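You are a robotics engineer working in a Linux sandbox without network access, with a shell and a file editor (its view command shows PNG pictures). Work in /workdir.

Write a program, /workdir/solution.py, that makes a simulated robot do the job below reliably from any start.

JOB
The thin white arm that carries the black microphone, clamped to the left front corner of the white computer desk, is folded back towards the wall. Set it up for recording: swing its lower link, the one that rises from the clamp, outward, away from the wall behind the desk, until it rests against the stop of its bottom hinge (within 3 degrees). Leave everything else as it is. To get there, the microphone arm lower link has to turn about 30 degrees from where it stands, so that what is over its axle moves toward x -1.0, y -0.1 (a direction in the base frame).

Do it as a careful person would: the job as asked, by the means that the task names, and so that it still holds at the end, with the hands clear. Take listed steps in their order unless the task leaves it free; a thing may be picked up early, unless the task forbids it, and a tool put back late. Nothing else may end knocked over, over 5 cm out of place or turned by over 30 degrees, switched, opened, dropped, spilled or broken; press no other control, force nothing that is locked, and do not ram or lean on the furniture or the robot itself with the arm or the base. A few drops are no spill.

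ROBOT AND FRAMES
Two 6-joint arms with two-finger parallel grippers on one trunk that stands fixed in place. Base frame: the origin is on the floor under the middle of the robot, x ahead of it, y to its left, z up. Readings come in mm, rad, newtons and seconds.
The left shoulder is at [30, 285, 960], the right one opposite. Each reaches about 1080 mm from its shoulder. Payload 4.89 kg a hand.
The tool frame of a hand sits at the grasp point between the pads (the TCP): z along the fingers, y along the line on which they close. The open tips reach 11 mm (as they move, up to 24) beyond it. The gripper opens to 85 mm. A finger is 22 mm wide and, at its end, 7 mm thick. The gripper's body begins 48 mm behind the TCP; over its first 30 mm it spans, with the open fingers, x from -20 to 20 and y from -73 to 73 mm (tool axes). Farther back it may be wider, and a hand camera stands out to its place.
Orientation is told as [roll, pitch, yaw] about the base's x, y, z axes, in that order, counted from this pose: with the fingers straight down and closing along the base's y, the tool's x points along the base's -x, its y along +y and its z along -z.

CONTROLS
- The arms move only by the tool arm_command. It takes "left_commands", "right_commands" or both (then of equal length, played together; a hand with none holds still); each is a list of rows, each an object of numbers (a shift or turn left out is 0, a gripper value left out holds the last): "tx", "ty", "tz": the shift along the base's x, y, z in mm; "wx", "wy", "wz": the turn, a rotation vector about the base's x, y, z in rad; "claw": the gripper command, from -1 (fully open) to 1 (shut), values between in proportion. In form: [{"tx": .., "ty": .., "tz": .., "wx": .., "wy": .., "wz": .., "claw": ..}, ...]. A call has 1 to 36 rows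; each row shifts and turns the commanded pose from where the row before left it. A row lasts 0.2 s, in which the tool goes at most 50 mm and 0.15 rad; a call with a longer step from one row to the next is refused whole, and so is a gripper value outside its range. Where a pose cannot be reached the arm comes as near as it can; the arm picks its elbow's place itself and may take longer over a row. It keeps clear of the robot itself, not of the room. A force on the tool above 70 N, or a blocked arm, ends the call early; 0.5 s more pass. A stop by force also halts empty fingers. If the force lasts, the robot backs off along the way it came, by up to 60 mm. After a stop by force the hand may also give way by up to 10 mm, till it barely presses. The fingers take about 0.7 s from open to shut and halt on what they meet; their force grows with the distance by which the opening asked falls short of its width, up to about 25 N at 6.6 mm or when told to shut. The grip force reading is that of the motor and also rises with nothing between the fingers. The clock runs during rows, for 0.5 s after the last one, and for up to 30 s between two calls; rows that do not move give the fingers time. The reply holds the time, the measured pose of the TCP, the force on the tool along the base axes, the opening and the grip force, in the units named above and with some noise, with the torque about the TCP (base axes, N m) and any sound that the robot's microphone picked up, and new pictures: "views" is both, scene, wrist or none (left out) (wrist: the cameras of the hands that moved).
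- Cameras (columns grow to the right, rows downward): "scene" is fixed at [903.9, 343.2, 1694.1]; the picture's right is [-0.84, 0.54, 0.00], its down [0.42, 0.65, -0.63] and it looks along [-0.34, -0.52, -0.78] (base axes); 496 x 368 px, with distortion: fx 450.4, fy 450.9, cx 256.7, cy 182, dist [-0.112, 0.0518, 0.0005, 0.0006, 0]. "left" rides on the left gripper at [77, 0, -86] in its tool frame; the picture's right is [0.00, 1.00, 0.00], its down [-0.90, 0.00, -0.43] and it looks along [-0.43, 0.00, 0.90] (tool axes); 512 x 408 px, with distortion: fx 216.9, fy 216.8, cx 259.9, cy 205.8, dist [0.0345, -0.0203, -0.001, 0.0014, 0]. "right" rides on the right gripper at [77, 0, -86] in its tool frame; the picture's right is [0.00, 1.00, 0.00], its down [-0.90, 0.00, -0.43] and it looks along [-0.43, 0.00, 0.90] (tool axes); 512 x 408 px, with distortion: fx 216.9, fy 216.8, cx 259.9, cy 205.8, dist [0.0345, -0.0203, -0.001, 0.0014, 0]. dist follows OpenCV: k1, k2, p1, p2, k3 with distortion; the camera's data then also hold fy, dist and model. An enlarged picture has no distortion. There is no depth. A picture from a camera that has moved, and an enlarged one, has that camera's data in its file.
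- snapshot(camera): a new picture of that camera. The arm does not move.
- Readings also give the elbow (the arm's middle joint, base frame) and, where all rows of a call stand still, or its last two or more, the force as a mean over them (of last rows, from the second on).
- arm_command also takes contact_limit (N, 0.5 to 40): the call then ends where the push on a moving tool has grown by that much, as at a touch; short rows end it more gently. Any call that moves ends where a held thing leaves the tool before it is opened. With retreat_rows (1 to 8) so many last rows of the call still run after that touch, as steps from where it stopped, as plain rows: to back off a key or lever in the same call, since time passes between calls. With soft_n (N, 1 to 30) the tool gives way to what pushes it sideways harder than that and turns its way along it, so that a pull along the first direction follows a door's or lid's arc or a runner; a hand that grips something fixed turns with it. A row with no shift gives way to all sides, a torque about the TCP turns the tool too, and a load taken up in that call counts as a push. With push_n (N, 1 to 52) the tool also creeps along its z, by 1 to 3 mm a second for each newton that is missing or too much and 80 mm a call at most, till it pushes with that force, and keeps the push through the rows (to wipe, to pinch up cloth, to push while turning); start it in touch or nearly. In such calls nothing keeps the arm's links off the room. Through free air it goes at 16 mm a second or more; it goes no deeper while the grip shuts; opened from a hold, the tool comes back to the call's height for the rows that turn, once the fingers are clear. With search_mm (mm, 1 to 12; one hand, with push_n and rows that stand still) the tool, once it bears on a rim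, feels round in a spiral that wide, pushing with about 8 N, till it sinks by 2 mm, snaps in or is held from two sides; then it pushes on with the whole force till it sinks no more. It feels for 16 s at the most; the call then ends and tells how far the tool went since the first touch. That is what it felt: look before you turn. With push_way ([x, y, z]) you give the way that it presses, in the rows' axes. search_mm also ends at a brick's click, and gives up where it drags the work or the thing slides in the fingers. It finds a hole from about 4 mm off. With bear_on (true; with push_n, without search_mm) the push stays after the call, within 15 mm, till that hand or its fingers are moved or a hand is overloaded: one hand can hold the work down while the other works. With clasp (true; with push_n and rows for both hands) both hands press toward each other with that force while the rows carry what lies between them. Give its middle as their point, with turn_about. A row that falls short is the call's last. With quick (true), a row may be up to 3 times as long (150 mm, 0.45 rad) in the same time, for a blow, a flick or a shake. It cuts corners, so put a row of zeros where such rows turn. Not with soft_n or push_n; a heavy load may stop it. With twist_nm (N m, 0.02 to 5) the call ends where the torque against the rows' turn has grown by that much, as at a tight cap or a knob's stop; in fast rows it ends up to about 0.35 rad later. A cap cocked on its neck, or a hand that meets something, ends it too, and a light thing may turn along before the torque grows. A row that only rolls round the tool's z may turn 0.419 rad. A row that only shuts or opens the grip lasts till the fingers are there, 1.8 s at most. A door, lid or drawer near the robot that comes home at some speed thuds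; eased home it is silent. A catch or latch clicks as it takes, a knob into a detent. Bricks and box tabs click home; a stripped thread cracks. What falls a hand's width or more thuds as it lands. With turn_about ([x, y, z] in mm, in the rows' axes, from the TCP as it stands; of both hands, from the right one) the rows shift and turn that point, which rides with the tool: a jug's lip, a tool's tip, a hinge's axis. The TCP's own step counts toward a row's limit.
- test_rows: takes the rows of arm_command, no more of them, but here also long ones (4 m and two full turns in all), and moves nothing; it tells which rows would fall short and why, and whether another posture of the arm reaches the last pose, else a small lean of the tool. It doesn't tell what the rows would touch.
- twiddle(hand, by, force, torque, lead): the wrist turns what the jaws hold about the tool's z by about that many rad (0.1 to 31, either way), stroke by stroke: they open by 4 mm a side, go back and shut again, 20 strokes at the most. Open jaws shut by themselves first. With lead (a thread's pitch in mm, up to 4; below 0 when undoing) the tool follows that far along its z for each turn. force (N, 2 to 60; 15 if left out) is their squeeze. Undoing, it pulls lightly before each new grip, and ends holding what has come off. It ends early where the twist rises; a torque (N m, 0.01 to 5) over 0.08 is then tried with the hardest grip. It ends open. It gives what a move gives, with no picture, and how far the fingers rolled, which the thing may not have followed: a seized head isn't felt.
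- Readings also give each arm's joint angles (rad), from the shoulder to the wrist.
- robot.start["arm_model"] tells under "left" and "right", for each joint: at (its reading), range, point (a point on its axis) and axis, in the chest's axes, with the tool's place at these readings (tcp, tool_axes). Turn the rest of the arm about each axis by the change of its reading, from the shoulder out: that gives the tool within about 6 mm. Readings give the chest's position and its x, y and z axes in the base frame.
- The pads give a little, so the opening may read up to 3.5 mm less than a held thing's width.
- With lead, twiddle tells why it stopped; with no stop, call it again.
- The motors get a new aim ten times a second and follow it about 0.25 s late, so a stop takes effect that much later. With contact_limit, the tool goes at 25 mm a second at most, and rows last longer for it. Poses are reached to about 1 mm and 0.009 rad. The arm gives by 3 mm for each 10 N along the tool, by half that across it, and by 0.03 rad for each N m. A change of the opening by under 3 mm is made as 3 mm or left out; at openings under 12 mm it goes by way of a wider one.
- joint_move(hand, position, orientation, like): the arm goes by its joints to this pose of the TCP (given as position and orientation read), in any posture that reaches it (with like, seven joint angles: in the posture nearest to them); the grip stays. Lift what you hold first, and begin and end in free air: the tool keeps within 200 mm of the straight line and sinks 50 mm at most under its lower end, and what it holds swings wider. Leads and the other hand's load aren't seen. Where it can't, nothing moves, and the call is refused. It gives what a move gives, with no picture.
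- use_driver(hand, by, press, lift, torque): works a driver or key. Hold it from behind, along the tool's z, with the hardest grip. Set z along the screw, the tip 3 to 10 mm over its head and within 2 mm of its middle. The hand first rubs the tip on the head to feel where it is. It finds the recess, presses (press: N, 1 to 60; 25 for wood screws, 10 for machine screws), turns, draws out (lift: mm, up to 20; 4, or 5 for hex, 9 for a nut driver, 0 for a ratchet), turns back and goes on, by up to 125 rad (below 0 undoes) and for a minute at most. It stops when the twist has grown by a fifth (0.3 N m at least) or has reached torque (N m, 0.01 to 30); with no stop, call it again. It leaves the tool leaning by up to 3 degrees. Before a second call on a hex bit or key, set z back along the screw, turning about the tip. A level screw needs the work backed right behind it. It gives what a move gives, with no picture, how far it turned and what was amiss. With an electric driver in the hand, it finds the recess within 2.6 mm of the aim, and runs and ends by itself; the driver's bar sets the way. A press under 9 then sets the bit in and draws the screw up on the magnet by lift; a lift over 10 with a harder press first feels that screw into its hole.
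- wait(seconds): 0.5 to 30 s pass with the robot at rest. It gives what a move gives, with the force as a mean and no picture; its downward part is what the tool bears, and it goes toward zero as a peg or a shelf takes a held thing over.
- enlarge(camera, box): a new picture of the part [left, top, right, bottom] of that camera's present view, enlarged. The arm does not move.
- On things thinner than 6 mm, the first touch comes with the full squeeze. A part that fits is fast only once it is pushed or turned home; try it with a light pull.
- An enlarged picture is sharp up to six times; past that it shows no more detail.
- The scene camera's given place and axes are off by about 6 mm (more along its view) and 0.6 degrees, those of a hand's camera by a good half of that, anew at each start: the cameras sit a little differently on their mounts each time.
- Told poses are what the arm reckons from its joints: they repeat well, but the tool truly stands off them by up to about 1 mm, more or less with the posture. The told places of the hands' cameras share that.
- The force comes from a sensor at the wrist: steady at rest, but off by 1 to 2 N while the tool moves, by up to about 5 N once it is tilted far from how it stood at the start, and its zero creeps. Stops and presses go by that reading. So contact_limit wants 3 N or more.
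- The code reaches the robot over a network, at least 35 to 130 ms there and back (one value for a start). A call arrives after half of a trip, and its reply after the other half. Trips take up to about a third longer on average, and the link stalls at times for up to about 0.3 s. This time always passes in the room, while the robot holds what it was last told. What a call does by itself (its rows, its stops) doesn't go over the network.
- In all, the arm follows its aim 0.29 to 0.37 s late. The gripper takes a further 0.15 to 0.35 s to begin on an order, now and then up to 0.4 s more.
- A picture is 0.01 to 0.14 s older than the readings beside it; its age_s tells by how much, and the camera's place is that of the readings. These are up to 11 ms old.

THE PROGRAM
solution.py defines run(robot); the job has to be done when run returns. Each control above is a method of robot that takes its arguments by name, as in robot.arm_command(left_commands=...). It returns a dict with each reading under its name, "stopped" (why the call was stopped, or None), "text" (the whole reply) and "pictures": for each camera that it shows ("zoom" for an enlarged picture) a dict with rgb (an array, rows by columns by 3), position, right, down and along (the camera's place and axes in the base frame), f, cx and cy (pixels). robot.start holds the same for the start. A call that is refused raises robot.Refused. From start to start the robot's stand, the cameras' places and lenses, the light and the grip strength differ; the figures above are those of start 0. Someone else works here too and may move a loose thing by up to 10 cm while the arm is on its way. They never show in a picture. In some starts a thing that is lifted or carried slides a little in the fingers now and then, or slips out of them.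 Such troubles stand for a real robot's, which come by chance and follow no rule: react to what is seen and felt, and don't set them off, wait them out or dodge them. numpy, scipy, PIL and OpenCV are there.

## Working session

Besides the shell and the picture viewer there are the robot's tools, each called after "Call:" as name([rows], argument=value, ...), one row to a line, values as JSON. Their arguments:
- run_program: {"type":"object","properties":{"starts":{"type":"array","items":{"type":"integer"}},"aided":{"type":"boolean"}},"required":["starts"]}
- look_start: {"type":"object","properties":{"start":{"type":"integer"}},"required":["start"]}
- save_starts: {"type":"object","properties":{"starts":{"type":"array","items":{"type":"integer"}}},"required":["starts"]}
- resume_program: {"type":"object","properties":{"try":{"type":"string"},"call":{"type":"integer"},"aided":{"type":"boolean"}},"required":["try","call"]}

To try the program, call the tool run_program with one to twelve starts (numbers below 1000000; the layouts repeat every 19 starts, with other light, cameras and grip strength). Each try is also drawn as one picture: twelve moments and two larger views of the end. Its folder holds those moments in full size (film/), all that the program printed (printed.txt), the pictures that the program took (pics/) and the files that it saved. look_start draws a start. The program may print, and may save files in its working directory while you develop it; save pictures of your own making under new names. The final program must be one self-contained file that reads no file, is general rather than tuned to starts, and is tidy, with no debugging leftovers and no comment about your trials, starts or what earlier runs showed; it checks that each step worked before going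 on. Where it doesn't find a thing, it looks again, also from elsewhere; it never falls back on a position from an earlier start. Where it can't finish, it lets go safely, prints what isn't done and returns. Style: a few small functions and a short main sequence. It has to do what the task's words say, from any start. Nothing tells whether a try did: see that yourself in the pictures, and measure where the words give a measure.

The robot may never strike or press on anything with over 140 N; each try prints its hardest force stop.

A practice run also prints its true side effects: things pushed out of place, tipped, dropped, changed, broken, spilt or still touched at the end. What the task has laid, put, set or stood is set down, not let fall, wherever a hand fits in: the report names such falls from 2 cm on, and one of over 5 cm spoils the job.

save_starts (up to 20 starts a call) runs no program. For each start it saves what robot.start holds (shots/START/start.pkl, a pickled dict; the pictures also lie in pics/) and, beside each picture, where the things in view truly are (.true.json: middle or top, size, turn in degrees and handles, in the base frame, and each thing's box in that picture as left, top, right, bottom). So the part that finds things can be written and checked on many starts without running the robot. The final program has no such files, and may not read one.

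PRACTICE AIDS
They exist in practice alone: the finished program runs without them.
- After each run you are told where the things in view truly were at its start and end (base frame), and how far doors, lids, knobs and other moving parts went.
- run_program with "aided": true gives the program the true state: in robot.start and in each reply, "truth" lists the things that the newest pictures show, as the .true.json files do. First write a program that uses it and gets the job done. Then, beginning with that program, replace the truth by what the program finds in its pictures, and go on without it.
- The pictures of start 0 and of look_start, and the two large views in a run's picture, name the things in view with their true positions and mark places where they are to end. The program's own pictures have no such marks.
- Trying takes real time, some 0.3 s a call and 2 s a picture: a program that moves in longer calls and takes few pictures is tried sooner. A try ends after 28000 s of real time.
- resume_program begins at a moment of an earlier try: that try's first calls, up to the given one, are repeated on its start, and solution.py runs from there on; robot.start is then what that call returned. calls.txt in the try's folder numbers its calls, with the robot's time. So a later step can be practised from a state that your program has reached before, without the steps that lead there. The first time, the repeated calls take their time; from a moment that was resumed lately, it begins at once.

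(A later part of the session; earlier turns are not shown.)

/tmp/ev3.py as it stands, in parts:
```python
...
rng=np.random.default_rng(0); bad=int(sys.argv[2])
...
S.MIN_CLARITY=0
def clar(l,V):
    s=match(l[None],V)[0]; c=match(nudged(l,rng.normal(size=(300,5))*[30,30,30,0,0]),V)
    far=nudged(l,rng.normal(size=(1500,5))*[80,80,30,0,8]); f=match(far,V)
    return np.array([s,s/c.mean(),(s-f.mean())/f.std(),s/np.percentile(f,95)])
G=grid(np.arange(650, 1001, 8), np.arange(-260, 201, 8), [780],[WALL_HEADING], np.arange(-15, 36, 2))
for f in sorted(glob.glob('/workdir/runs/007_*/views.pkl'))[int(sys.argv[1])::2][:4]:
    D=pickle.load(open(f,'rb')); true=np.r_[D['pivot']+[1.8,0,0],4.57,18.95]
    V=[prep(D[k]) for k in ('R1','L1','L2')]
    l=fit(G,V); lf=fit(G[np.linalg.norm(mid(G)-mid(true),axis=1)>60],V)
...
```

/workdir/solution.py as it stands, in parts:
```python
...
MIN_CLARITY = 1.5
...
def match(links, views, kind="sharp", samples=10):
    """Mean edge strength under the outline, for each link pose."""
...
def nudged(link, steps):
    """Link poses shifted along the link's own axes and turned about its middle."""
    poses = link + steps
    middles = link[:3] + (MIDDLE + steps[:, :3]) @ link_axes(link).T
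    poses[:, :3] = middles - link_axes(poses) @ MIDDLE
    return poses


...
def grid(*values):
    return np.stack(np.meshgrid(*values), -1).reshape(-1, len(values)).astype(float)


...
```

```bash
cd /workdir && python3 - <<'EOF'
s=open('/tmp/ev3.py').read()
a=s.index('def clar'); b=s.index('G=grid')
s=s[:a]+'''def clar(l,V):
    out=[]
    n=nudged(l,rng.normal(size=(300,5))*[30,30,30,0,0]); far=nudged(l,rng.normal(size=(600,5))*[60,60,30,0,8])
    for v in V:
        s=match(l[None],[v])[0]; c=match(n,[v]); f=match(far,[v])
        out.append([s,s/c.mean(),s/np.median(f),(s-f.mean())/f.std()])
    return np.min(out,0)
'''+s[b:]
open('/tmp/ev3.py','w').write(s)
EOF
for bad in 0 1; do (python3 /tmp/ev3.py 0 $bad > /tmp/o0 & python3 /tmp/ev3.py 1 $bad > /tmp/o1; wait; cat /tmp/o0 /tmp/o1 | sed 's/near \[[^]]*\]/near/'); echo; done
```

```text
10 far 2.0 [0.67 1.91 2.7  4.19] false 34.0 [0.42 1.38 1.7  1.48] | near [0.69 2.2  2.8  5.42] false [0.56 1.74 2.34 3.92]
t3 far 5.0 [0.6  1.74 2.46 3.21] false 261.0 [0.33 1.25 1.22 0.84] | near [0.7  2.05 2.54 5.55] false [0.54 1.68 2.16 3.37]
t5 far 4.0 [0.71 1.96 2.52 4.51] false 35.0 [0.3  1.14 1.48 0.82] | near [0.67 2.05 2.61 4.86] false [0.54 1.63 2.04 2.84]
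t7 far 4.0 [0.66 1.91 2.46 3.98] false 39.0 [0.36 1.28 1.46 0.96] | near [0.7  2.22 2.77 5.24] false [0.55 1.77 2.32 3.69]
11 far 4.0 [0.67 1.84 2.38 4.07] false 17.0 [0.48 1.39 1.76 2.51] | near [0.67 2.02 2.45 4.81] false [0.54 1.6  2.04 2.87]
t4 far 4.0 [0.69 1.96 2.64 4.37] false 28.0 [0.44 1.29 1.71 1.61] | near [0.71 2.16 2.72 5.54] false [0.52 1.67 2.21 3.2 ]
t6 far 2.0 [0.68 1.89 2.56 4.01] false 41.0 [0.29 1.15 1.42 0.52] | near [0.63 1.95 2.57 4.57] false [0.54 1.53 1.93 2.71]
t8 far 4.0 [0.65 1.95 2.49 3.78] false 42.0 [0.27 1.12 1.26 0.34] | near [0.7  2.07 2.5  4.76] false [0.52 1.64 2.11 3.  ]

10 far 2.0 [0.55 1.65 2.09 3.38] false 37.0 [0.39 1.35 1.6  1.55] | near [0.57 1.76 2.16 4.39] false [0.5  1.5  1.87 2.89]
t3 far 6.0 [0.54 1.58 2.03 3.38] false 257.0 [0.36 1.25 1.23 1.04] | near [0.57 1.72 2.01 3.8 ] false [0.48 1.48 1.84 2.93]
t5 far 3.0 [0.58 1.69 2.1  3.65] false 10.0 [0.47 1.47 1.82 2.76] | near [0.57 1.73 2.07 4.17] false [0.47 1.42 1.81 2.72]
t7 far 4.0 [0.53 1.6  1.98 3.19] false 48.0 [0.26 1.02 1.13 0.17] | near [0.57 1.77 2.17 4.65] false [0.58 1.76 2.19 4.32]
11 far 6.0 [0.54 1.64 1.98 3.48] false 17.0 [0.44 1.35 1.59 2.29] | near [0.56 1.67 2.02 4.07] false [0.48 1.5  1.84 2.86]
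t4 far 4.0 [0.55 1.6  2.14 3.65] false 47.0 [0.26 1.05 1.24 0.31] | near [0.59 1.85 2.15 3.96] false [0.5  1.53 1.9  3.2 ]
t6 far 3.0 [0.57 1.67 2.04 3.41] false 42.0 [0.29 1.13 1.34 0.55] | near [0.57 1.79 2.15 4.37] false [0.49 1.48 1.73 2.66]
t8 far 3.0 [0.52 1.64 2.03 3.35] false 30.0 [0.38 1.37 1.57 2.1 ] | near [0.58 1.71 2.09 4.3 ] false [0.49 1.59 1.88 2.84]
```

```bash
cd /workdir && cat solution.py
```

```text
"""Swing the microphone arm's lower link away from the wall until it rests on its stop.

The link is found by matching its outline to the edges in several hand-camera pictures.
The left hand pinches its bare bars and pulls it round the hinge until the stop is felt;
the microphone swings toward the right arm, which therefore waits at the side.

A link pose is [x, y, z, heading, tilt]: the hinge in mm, and in degrees the direction
toward the wall and the link's tilt that way. Link axes: x toward the wall, y along the
hinge, z up the link.
"""
import cv2
import numpy as np
from scipy import fft
from scipy.spatial.transform import Rotation

SWING, TOLERANCE = 30.0, 3.0  # degrees
WALL_HEADING = np.degrees(np.arctan2(0.1, 1.0))

# The link's shape, as rods in link axes: from, to, half width, square in section.
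RODS = [
    ((0, 0, 20), (0, 0, 165), 5.5, True),  # front bar
    ((0, 0, 165), (0, 0, 312), 5.5, True),
    ((25, 0, 32), (25, 0, 170), 4.7, True),  # rear bar
    ((25, 0, 170), (25, 0, 314), 4.7, True),
    ((0, 15.8, 41), (0, 15.8, 154), 4.3, False),  # springs and their cross pin
    ((0, -15.8, 41), (0, -15.8, 154), 4.3, False),
    ((0, -21, 156), (0, 21, 156), 1.5, False),
    ((-10, 7, 316), (43, 7, 314), 0, False),  # rims of the elbow plates
    ((-10, -7, 316), (43, -7, 314), 0, False),
    ((43, 7, 314), (37, 7, 375), 0, False),
    ((43, -7, 314), (37, -7, 375), 0, False),
]
SIDE_LEAN = Rotation.from_euler("x", 0.6, degrees=True).as_matrix()  # bars against hinge
MIDDLE = np.array([0.0, 0.0, 175.0])
GRIP = np.array([9.0, 0.0, 275.0])  # bare bars, between the spring wires and the plates
BAR_WIDTHS = (7.0, 15.0)
STANDOFF = 130.0

# Sets of places to search from: hand, position, heading, pitch.
LOOKOUTS = [
    [("right", (520, -460, 1060), 48, -42), ("left", (640, 320, 1060), -52, -42),
     ("left", (560, 130, 1060), -24, -42)],
    [("right", (470, -440, 1100), 38, -45), ("left", (560, 360, 1100), -40, -45),
     ("left", (500, 130, 1080), -12, -42)],
]
CLOSE_VIEWS = [(0, -20), (-30, -27), (-60, -35)]  # heading and pitch in link axes
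CLOSE_RANGE = 320.0
CAMERA_PLACE, CAMERA_AXIS = np.array([77.0, 0, -86.0]), np.array([-0.43, 0, 0.90])
VIEW_BOX = [100, 85, 412, 335]
DIRECTIONS = 36
MIN_CLARITY = 1.5

FINGERS_DOWN = np.diag([-1.0, 1.0, -1.0])
ROW_KEYS = ("tx", "ty", "tz", "wx", "wy", "wz")


class Trouble(Exception):
    """A step did not work."""


# ---- Seeing ----

def link_axes(links):
    return Rotation.from_euler("ZY", links[..., 3:], degrees=True).as_matrix() @ SIDE_LEAN


def edge_maps(rgb):
    """Edge strength for each direction and pixel, against the local contrast and the grain."""
    shape = rgb.shape[:2]
    spectrum = fft.rfft2(np.sqrt(rgb.astype(np.float32)).transpose(2, 0, 1))
    ky, kx = 2 * np.pi * fft.fftfreq(shape[0])[:, None], 2 * np.pi * fft.rfftfreq(shape[1])
    maps = np.empty((DIRECTIONS, *shape), np.float32)
    for k, angle in enumerate(np.arange(DIRECTIONS) * np.pi / DIRECTIONS):
        along = kx * np.cos(angle) + ky * np.sin(angle)
        across = ky * np.cos(angle) - kx * np.sin(angle)
        gain = 1j * across * np.exp(-((5.0 * along) ** 2 + (1.1 * across) ** 2) / 2)
        maps[k] = np.linalg.norm(fft.irfft2(spectrum * gain.astype(np.complex64), shape), axis=0)
    maps /= cv2.GaussianBlur(maps.max(0), (0, 0), 3) + 3 * np.median(maps) + 1e-6
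    maps[:, :3] = maps[:, -3:] = maps[:, :, :3] = maps[:, :, -3:] = 0
    return maps


def look(robot, hand):
    """An undistorted picture from this hand, with its sharp and its blurred edge maps."""
    view = robot.enlarge(camera=hand, box=VIEW_BOX)["pictures"]["zoom"]
    sharp = edge_maps(view["rgb"])
    blurred = np.array([cv2.GaussianBlur(m, (0, 0), 2.5) for m in sharp])
    return dict(view, sharp=sharp, blurred=blurred)


def outline(links, view):
    """The two ends, in pixels, of each edge that the link shows in each of these poses."""
    axes = link_axes(links)
    eye = np.einsum("nij,ni->nj", axes, view["position"] - links[:, :3])
    lens = np.array([[view["f"], 0, view["cx"]], [0, view["f"], view["cy"]], [0, 0, 1]])
    camera = lens @ np.array([view["right"], view["down"], view["along"]]) @ axes
    for start, end, half, square in RODS:
        side = np.cross(np.subtract(end, start), start - eye)
        side /= np.linalg.norm(side, axis=1, keepdims=True)
        side *= half * (np.abs(side).sum(1, keepdims=True) if square else 1)
        for shift in (side, -side) if half else (side,):
            ends = np.einsum("nij,knj->kni", camera, [start + shift - eye, end + shift - eye])
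            yield ends[..., :2] / np.maximum(ends[..., 2:], 1.0)


def match(links, views, kind="sharp", samples=10):
    """Mean edge strength under the outline, for each link pose."""
    parts = ((np.arange(samples) + 0.5) / samples)[:, None, None]
    strengths = []
    for view in views:
        _, rows, columns = view[kind].shape
        for start, end in outline(links, view):
            span = end - start
            direction = np.rint(np.arctan2(span[:, 1], span[:, 0]) / np.pi * DIRECTIONS).astype(int)
            u, v = np.rint(start + parts * span).astype(int).transpose(2, 0, 1)
            found = view[kind][direction % DIRECTIONS, v.clip(0, rows - 1), u.clip(0, columns - 1)]
            strengths.append(found.mean(0))
    return np.mean(strengths, 0)


def nudged(link, steps):
    """Link poses shifted along the link's own axes and turned about its middle."""
    poses = link + steps
    middles = link[:3] + (MIDDLE + steps[:, :3]) @ link_axes(link).T
    poses[:, :3] = middles - link_axes(poses) @ MIDDLE
    return poses


def refine(link, views, random):
    """The best matching pose near this one, by a narrowing random search."""
    for size in np.geomspace(1, 0.06, 12):
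        steps = random.normal(size=(250, 5)) * [5, 5, 20, 2, 1.2] * size
        poses = np.vstack([link, nudged(link, steps)])
        link = poses[match(poses, views).argmax()]
    return link


def fit(guesses, views):
    """The link pose that the views show near one of the guesses, or None if none stands out."""
    random = np.random.default_rng(0)
    likely = guesses[np.argsort(-match(guesses, views, "blurred", samples=5))[:16]]
    poses = np.array([refine(guess, views, random) for guess in likely])
    scores = match(poses, views)
    link = poses[scores.argmax()]
    clutter = match(nudged(link, random.normal(size=(300, 5)) * [30, 30, 30, 0, 0]), views).mean()
    return link if scores.max() > MIN_CLARITY * clutter else None


def grid(*values):
    return np.stack(np.meshgrid(*values), -1).reshape(-1, len(values)).astype(float)


# ---- Moving ----

def aimed(heading, pitch):
    """Tool axes with the fingers pointing that way, closing level, the camera below them."""
    return Rotation.from_euler("ZY", [heading, -90 - pitch], degrees=True).as_matrix() @ FINGERS_DOWN


def tool_pose(robot, hand="left"):
    reading = robot.wait(seconds=0.5)
    turn = Rotation.from_euler("xyz", reading[hand + "_orientation"])
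    return np.array(reading[hand + "_position"]), turn.as_matrix() @ FINGERS_DOWN


def even_rows(shift, turn, count):
    return [dict(zip(ROW_KEYS, (np.r_[shift, turn] / count).tolist()))] * count


def move(robot, hand, position, axes, **guard):
    """Take the tool straight to this pose."""
    here, now = tool_pose(robot, hand)
    shift, turn = position - here, Rotation.from_matrix(axes @ now.T).as_rotvec()
    count = int(max(np.linalg.norm(shift) / 35, np.linalg.norm(turn) / 0.1)) + 1
    reading = robot.arm_command(**{hand + "_commands": even_rows(shift, turn, count)}, **guard)
    if reading["stopped"] or np.linalg.norm(reading[hand + "_position"] - position) > 15:
        raise Trouble(f"the {hand} hand fell short: {reading['stopped'] or 'out of reach'}")


def hand_tilt(robot, link):
    """The tilt of the link if its grip point lies between the left fingers."""
    x, _, z = link_axes(link).T @ (tool_pose(robot)[0] - link[:3])
    return link[4] + np.degrees(np.arctan2(x, z) - np.arctan2(GRIP[0], GRIP[2]))


def holds_bar(reading):
    return BAR_WIDTHS[0] < reading["left_width"] < BAR_WIDTHS[1]


# ---- The steps ----

def search(robot):
    """Find the link anywhere at desk height in front of the robot."""
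    guesses = grid(np.arange(650, 1001, 8), np.arange(-260, 201, 8), [780],
                   [WALL_HEADING], np.arange(-15, 36, 2))
    for places in LOOKOUTS:
        views = []
        for hand, position, heading, pitch in places:
            move(robot, hand, np.array(position), aimed(heading, pitch))
            views.append(look(robot, hand))
        link = fit(guesses, views)
        if link is not None and (link := inspect(robot, link)) is not None:
            return link
    raise Trouble("the link was not found")


def inspect(robot, link):
    """Measure the link's pose from close by, ending with the hand clear at its side."""
    views = []
    for heading, pitch in CLOSE_VIEWS:
        axes = link_axes(link) @ aimed(heading, pitch)
        camera = link[:3] + link_axes(link) @ MIDDLE - CLOSE_RANGE * axes @ CAMERA_AXIS
        move(robot, "left", camera - axes @ CAMERA_PLACE, axes, contact_limit=12)
        views.append(look(robot, "left"))
    near = np.arange(-20, 21, 5)
    return fit(link + grid(near, near, [0], [0], np.arange(-12, 12.1, 1.5)), views)


def grasp(robot, link):
    """Pinch the bars from the front, giving way so that the arm is not pushed aside."""
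    axes = link_axes(link) @ aimed(0, 0)
    point = link[:3] + link_axes(link) @ GRIP
    move(robot, "left", point - STANDOFF * axes[:, 2], axes, contact_limit=12)
    move(robot, "left", point, axes, contact_limit=7)
    robot.arm_command(left_commands=[{"claw": 0.4}])
    if not holds_bar(robot.arm_command(left_commands=[{"claw": 1}] + [{}] * 6, soft_n=3)):
        raise Trouble("the fingers did not close on the bars")


def pull(robot, link, degrees, per_row, limit):
    """Draw the held link round its hinge; True if a change of force ended the pull."""
    heading = np.radians(link[3])
    turn = np.radians(degrees) * np.array([np.sin(heading), -np.cos(heading), 0])
    rows = even_rows(np.zeros(3), turn, min(36, int(np.ceil(degrees / per_row))))
    reading = robot.arm_command(left_commands=rows, soft_n=4, contact_limit=limit,
                                turn_about=(link[:3] - tool_pose(robot)[0]).tolist())
    if not holds_bar(reading):
        raise Trouble("the link slipped out of the fingers")
    return bool(reading["stopped"])


def swing(robot, link, goal):
    """Pull most of the way, then creep on until the link twice refuses to follow."""
    most = link[4] - goal - 2 * TOLERANCE
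    slack = most < 1 or pull(robot, link, most, 0.75, 35)
    tilt, refusals = hand_tilt(robot, link), 0
    for _ in range(12):
        # From slack, the force has to outgrow the hinge's friction as well.
        slack = pull(robot, link, 3, 0.25, 14 if slack else 8)
        before, tilt = tilt, hand_tilt(robot, link)
        refusals = refusals + 1 if slack and before - tilt < 0.5 else 0
        if refusals == 2:
            return
        if tilt < goal - 3 * TOLERANCE:
            break
    raise Trouble("no stop was felt")


def let_go(robot):
    """Open the left hand and draw it straight back."""
    robot.arm_command(left_commands=[{"claw": -1}])
    position, axes = tool_pose(robot)
    move(robot, "left", position - STANDOFF * axes[:, 2], axes, contact_limit=12)


def attempt(robot, link, goal):
    """One grasp, swing and release: whether the stop was felt, and the link's likely pose."""
    felt_stop, tilt = False, link[4]
    try:
        grasp(robot, link)
        try:
            swing(robot, link, goal)
            felt_stop = True
        finally:
            tilt = hand_tilt(robot, link)
    except (Trouble, robot.Refused) as trouble:
        print(f"Letting go: {trouble}")
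    let_go(robot)
    return felt_stop, np.r_[link[:4], tilt]


def run(robot):
    try:
        link = search(robot)
        first_tilt = link[4]
        for _ in range(4):
            felt_stop, link = attempt(robot, link, first_tilt - SWING)
            link = inspect(robot, link)
            if link is None:
                link = search(robot)
            turned = first_tilt - link[4]
            if felt_stop and turned > SWING - TOLERANCE:
                print(f"Done: the lower link turned {turned:.1f} degrees and rests on its stop.")
                return
        raise Trouble(f"it has turned {turned:.1f} degrees")
    except (Trouble, robot.Refused) as trouble:
        print(f"Not done: the lower link is not known to rest on its stop ({trouble}).")
```

```bash
cd /workdir && ls; ls runs; cat /tmp/ev3.py
```

```text
dev
pics
runs
shots
solution.py
start0
002_start1
003_start0
004_start0
005_start0
006_start0
006_start1
006_start2
007_start10
007_start11
007_start3
007_start4
007_start5
007_start6
007_start7
007_start8
007_start9
import sys; sys.path.insert(0,'/workdir')
import pickle, time, glob
import solution as S
from solution import *
np.set_printoptions(suppress=True,precision=2,linewidth=200)
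rng=np.random.default_rng(0); bad=int(sys.argv[2])
def mid(l,z=170): return l[...,:3]+link_axes(l)@[0,0,z]
def prep(v):
    if bad:
        im=cv2.GaussianBlur(v['rgb'].astype(np.float32),(0,0),1.2)*.7; v['rgb']=(im+rng.normal(size=im.shape)*4).clip(0,255).astype(np.uint8)
    v['sharp']=edge_maps(v['rgb']); v['blurred']=np.array([cv2.GaussianBlur(m,(0,0),2.5) for m in v['sharp']]); return v
S.MIN_CLARITY=0
def clar(l,V):
    out=[]
    n=nudged(l,rng.normal(size=(300,5))*[30,30,30,0,0]); far=nudged(l,rng.normal(size=(600,5))*[60,60,30,0,8])
    for v in V:
        s=match(l[None],[v])[0]; c=match(n,[v]); f=match(far,[v])
        out.append([s,s/c.mean(),s/np.median(f),(s-f.mean())/f.std()])
    return np.min(out,0)
G=grid(np.arange(650, 1001, 8), np.arange(-260, 201, 8), [780],[WALL_HEADING], np.arange(-15, 36, 2))
for f in sorted(glob.glob('/workdir/runs/007_*/views.pkl'))[int(sys.argv[1])::2][:4]:
    D=pickle.load(open(f,'rb')); true=np.r_[D['pivot']+[1.8,0,0],4.57,18.95]
    V=[prep(D[k]) for k in ('R1','L1','L2')]
    l=fit(G,V); lf=fit(G[np.linalg.norm(mid(G)-mid(true),axis=1)>60],V)
    print(f[-12:-10],'far',np.linalg.norm(mid(l)-mid(true)).round(),clar(l,V),'false',np.linalg.norm(mid(lf)-mid(true)).round(),clar(lf,V),end=' | ')
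    V=[prep(D[k]) for k in ('N1','N2','N3')]; near=np.arange(-20,21,5); g=grid(near,near,[0],[0],np.arange(-12,12.1,1.5))
    l=fit(l+g,V); F=[fit(true+np.r_[o,0,0,0]+g,V) for o in ([60,0],[0,60],[0,-60],[-60,-60],[100,-100])]
    print('near',link_axes(true).T@(mid(l,275)-mid(true,275)),clar(l,V),'false',np.max([clar(x,V) for x in F],0),flush=True)
```

```bash
cd /workdir && python - <<'E'
s=open('solution.py').read()
old=s[s.index("    scores = match(poses, views)\n"):s.index("def grid(")]
new='''    link = poses[match(poses, views).argmax()]
    beside = nudged(link, random.normal(size=(300, 5)) * [30, 30, 30, 0, 0])
    clear = all(match(link[None], [view])[0] > MIN_CLARITY * match(beside, [view]).mean()
                for view in views)
    return link if clear else None


'''
s=s.replace(old,new)
s=s.replace('"""The link pose that the views show near one of the guesses, or None if none stands out."""','"""The link pose near one of the guesses that stands out in every view, or None."""')
open('solution.py','w').write(s)
E
cp solution.py dev/sol_v1.py; python -c "import solution"
```

```text
(no output)
```

Call:
run_program(starts=[0,1,2])

```text
start 0: the program ran to its end; ended at 127 s after 56 calls; force stops 0; side effects: none; picture: runs/008_start0/film.png
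truly, at the start (base frame, mm): microphone arm lower link middle [891.0, -55.0, 976.0], turned to 20.0 degrees (shut -10.0, open 25.0); microphone cable middle [694.0, -105.0, 1340.0]; game controller left stick middle [731.0, 102.0, 754.0], turned to 0.0 degrees (shut 0.0, open 22.0); black scent bottle middle [748.0, 175.0, 744.0], turned -90.0 degrees
truly, at the end (base frame, mm): microphone arm lower link middle [786.0, -64.0, 988.0], turned to -10.0 degrees (shut -10.0, open 25.0); game controller left stick middle [731.0, 102.0, 754.0], turned to 0.0 degrees (shut 0.0, open 22.0); game controller link button middle [762.0, 70.0, 747.0], slid to -0.0 (shut 0.0, open 1.0); game controller right stick middle [771.0, 33.0, 754.0], turned to 0.0 degrees (shut 0.0, open 22.0); game controller middle [734.0, 66.0, 724.0], turned -81.0 degrees; black scent bottle middle [748.0, 175.0, 744.0], turned -90.0 degrees; microphone arm swivel middle [815.0, -59.0, 788.0], turned to 1.9 degrees (shut -50.0, open 35.0); white gaming headset middle [885.0, 51.0, 783.0], turned -90.0 degrees; microphone cable middle [436.0, -137.0, 1201.0]; microphone cable to the interface middle [922.0, -93.0, 758.0]; white power bank middle [925.0, 200.0, 707.0], turned -70.0 degrees; headset cable middle [918.0, 233.0, 705.0]; audio interface low cut key middle [955.0, -156.0, 796.0], slid to -0.0 (shut 0.0, open 2.0)
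truly, parts that move: microphone arm lower link turns from -10 (shut) to 25 (open) degrees: 20 at the start, -10 to 20.1 on the way, -10 at the end; game controller left stick turns from 0 (shut) to 22 (open) degrees: 0 at the start, 0 to 0 on the way, 0 at the end; game controller link button slides from 0 (shut) to 1 (open) mm: -0 at the start, -0 to -0 on the way, -0 at the end; game controller right stick turns from 0 (shut) to 22 (open) degrees: 0 at the start, 0 to 0 on the way, 0 at the end; game controller A button slides from 0 (shut) to 1 (open) mm: -0 at the start, -0 to -0 on the way, -0 at the end; game controller B button slides from 0 (shut) to 1 (open) mm: -0 at the start, -0 to -0 on the way, -0 at the end; game controller C button slides from 0 (shut) to 1 (open) mm: -0 at the start, -0 to -0 on the way, -0 at the end; game controller D button slides from 0 (shut) to 1 (open) mm: -0 at the start, -0 to -0 on the way, -0 at the end
Done: the lower link turned 30.2 degrees and rests on its stop.

start 1: the program ran to its end; ended at 128 s after 56 calls; force stops 0; side effects: none; picture: runs/008_start1/film.png
truly, at the start (base frame, mm): microphone arm lower link middle [891.0, -5.0, 976.0], turned to 20.0 degrees (shut -10.0, open 25.0); microphone cable middle [694.0, -55.0, 1340.0]
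truly, at the end (base frame, mm): microphone arm lower link middle [786.0, -14.0, 988.0], turned to -10.0 degrees (shut -10.0, open 25.0); game controller left stick middle [731.0, 152.0, 754.0], turned to 0.0 degrees (shut 0.0, open 22.0); game controller right stick middle [771.0, 83.0, 754.0], turned to 0.0 degrees (shut 0.0, open 22.0); game controller middle [734.0, 116.0, 724.0], turned -81.0 degrees; black scent bottle middle [748.0, 225.0, 744.0], turned -90.0 degrees; microphone arm swivel middle [815.0, -9.0, 788.0], turned to 1.5 degrees (shut -50.0, open 35.0); white gaming headset middle [885.0, 102.0, 783.0], turned -90.0 degrees; microphone cable middle [436.0, -85.0, 1201.0]; microphone cable to the interface middle [922.0, -43.0, 758.0]; white power bank middle [925.0, 250.0, 707.0], turned -70.0 degrees; headset cable middle [918.0, 284.0, 705.0]; audio interface low cut key middle [955.0, -105.0, 796.0], slid to -0.0 (shut 0.0, open 2.0)
truly, parts that move: microphone arm lower link turns from -10 (shut) to 25 (open) degrees: 20 at the start, -10 to 20.1 on the way, -10 at the end; game controller left stick turns from 0 (shut) to 22 (open) degrees: 0 at the start, 0 to 0 on the way, 0 at the end; game controller right stick turns from 0 (shut) to 22 (open) degrees: 0 at the start, 0 to 0 on the way, 0 at the end; game controller A button slides from 0 (shut) to 1 (open) mm: -0 at the start, -0 to -0 on the way, -0 at the end; game controller link button slides from 0 (shut) to 1 (open) mm: -0 at the start, -0 to -0 on the way, -0 at the end; game controller B button slides from 0 (shut) to 1 (open) mm: -0 at the start, -0 to -0 on the way, -0 at the end; game controller C button slides from 0 (shut) to 1 (open) mm: -0 at the start, -0 to -0 on the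 way, -0 at the end; game controller D button slides from 0 (shut) to 1 (open) mm: -0 at the start, -0 to -0 on the way, -0 at the end
Done: the lower link turned 29.5 degrees and rests on its stop.

start 2: the program ran to its end; ended at 128 s after 56 calls; force stops 0; side effects: none; picture: runs/008_start2/film.png
truly, at the start (base frame, mm): microphone arm lower link middle [941.0, -5.0, 976.0], turned to 20.0 degrees (shut -10.0, open 25.0); microphone cable middle [744.0, -55.0, 1340.0]
truly, at the end (base frame, mm): microphone arm lower link middle [836.0, -13.0, 988.0], turned to -10.0 degrees (shut -10.0, open 25.0); game controller left stick middle [781.0, 152.0, 754.0], turned to 0.0 degrees (shut 0.0, open 22.0); game controller right stick middle [821.0, 83.0, 754.0], turned to 0.0 degrees (shut 0.0, open 22.0); game controller middle [784.0, 116.0, 724.0], turned -81.0 degrees; black scent bottle middle [798.0, 225.0, 744.0], turned -90.0 degrees; microphone arm swivel middle [865.0, -9.0, 788.0], turned to -0.5 degrees (shut -50.0, open 35.0); white gaming headset middle [935.0, 102.0, 783.0], turned -90.0 degrees; microphone cable middle [483.0, -71.0, 1201.0]; microphone cable to the interface middle [972.0, -43.0, 758.0]; white power bank middle [975.0, 250.0, 707.0], turned -70.0 degrees; headset cable middle [968.0, 284.0, 705.0]; audio interface low cut key middle [1005.0, -105.0, 796.0], slid to -0.0 (shut 0.0, open 2.0)
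truly, parts that move: microphone arm lower link turns from -10 (shut) to 25 (open) degrees: 20 at the start, -10 to 20.1 on the way, -10 at the end; game controller left stick turns from 0 (shut) to 22 (open) degrees: 0 at the start, 0 to 0 on the way, 0 at the end; game controller right stick turns from 0 (shut) to 22 (open) degrees: 0 at the start, 0 to 0 on the way, 0 at the end; game controller A button slides from 0 (shut) to 1 (open) mm: -0 at the start, -0 to -0 on the way, -0 at the end; game controller link button slides from 0 (shut) to 1 (open) mm: -0 at the start, -0 to -0 on the way, -0 at the end; game controller B button slides from 0 (shut) to 1 (open) mm: -0 at the start, -0 to -0 on the way, -0 at the end; game controller C button slides from 0 (shut) to 1 (open) mm: -0 at the start, -0 to -0 on the way, -0 at the end; game controller D button slides from 0 (shut) to 1 (open) mm: -0 at the start, -0 to -0 on the way, -0 at the end
Done: the lower link turned 29.3 degrees and rests on its stop.
```

View /workdir/runs/008_start0/film.png

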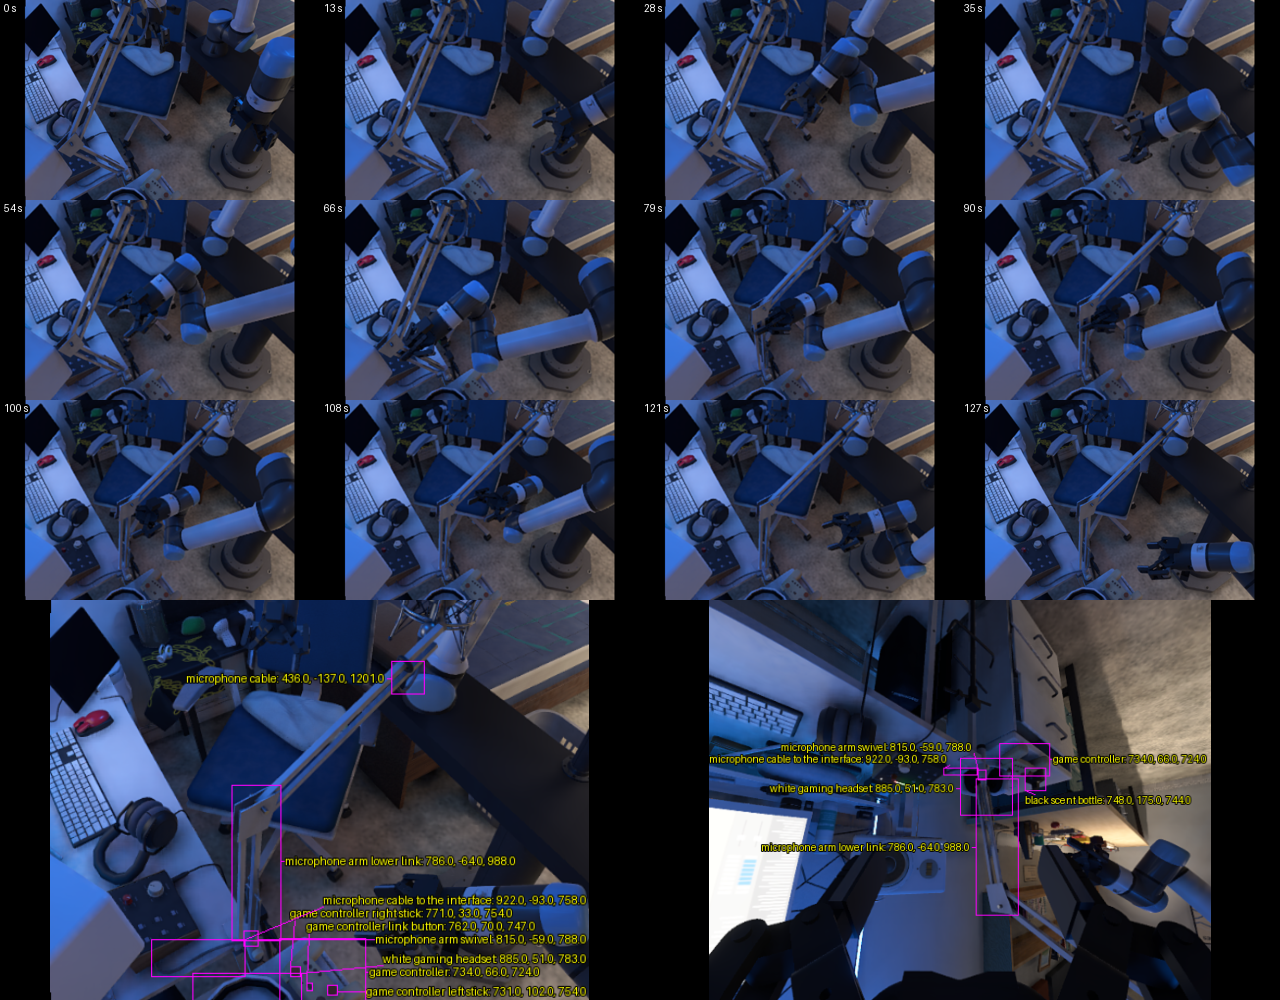

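```bash
cd /workdir && cat runs/008_start0/calls.txt | cut -c1-220; ls runs/008_start0 runs/008_start0/*/
```

```text
1 1.1 s wait
2 4.1 s arm_command
3 4.2 s enlarge
4 5.9 s wait
5 9.2 s arm_command
6 9.2 s enlarge
7 10.8 s wait
8 12.7 s arm_command
9 12.8 s enlarge
10 18.4 s wait
11 28.2 s arm_command
12 28.3 s enlarge
13 29.9 s wait
14 35.0 s arm_command
15 35.1 s enlarge
16 36.6 s wait
17 41.7 s arm_command
18 41.7 s enlarge
19 46.3 s wait
20 54.1 s arm_command
21 55.1 s wait
22 61.0 s arm_command
23 62.7 s arm_command
24 65.3 s arm_command
25 66.4 s wait
26 73.4 s arm_command
27 74.5 s wait
28 75.5 s wait
29 78.7 s arm_command
30 79.7 s wait
31 80.8 s wait
32 83.8 s arm_command
33 84.9 s wait
34 85.9 s wait
35 87.6 s arm_command
36 88.7 s wait
37 89.7 s wait
38 91.6 s arm_command
39 92.7 s wait
40 93.7 s wait
41 95.3 s arm_command
42 96.3 s wait
43 97.4 s wait
44 99.5 s arm_command
45 100.5 s wait
46 101.5 s wait
47 107.5 s arm_command
48 108.6 s wait
49 114.3 s arm_command
50 114.3 s enlarge
51 115.7 s wait
52 120.8 s arm_command
53 120.8 s enlarge
54 122.2 s wait
55 127.2 s arm_command
56 127.3 s enlarge
runs/008_start0:
calls.txt
film
film.png
pics
printed.txt
solution.py

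runs/008_start0/film/:
00_0s.png
01_13s.png
02_28s.png
03_35s.png
04_54s.png
05_66s.png
06_79s.png
07_90s.png
08_100s.png
09_108s.png
10_121s.png
11_127s.png

runs/008_start0/pics/:
000_left.json
000_left.png
000_right.json
000_right.png
000_scene.json
000_scene.png
003_zoom.json
003_zoom.png
007_zoom.json
007_zoom.png
011_zoom.json
011_zoom.png
016_zoom.json
016_zoom.png
020_zoom.json
020_zoom.png
024_zoom.json
024_zoom.png
067_zoom.json
067_zoom.png
071_zoom.json
071_zoom.png
075_zoom.json
075_zoom.png
```

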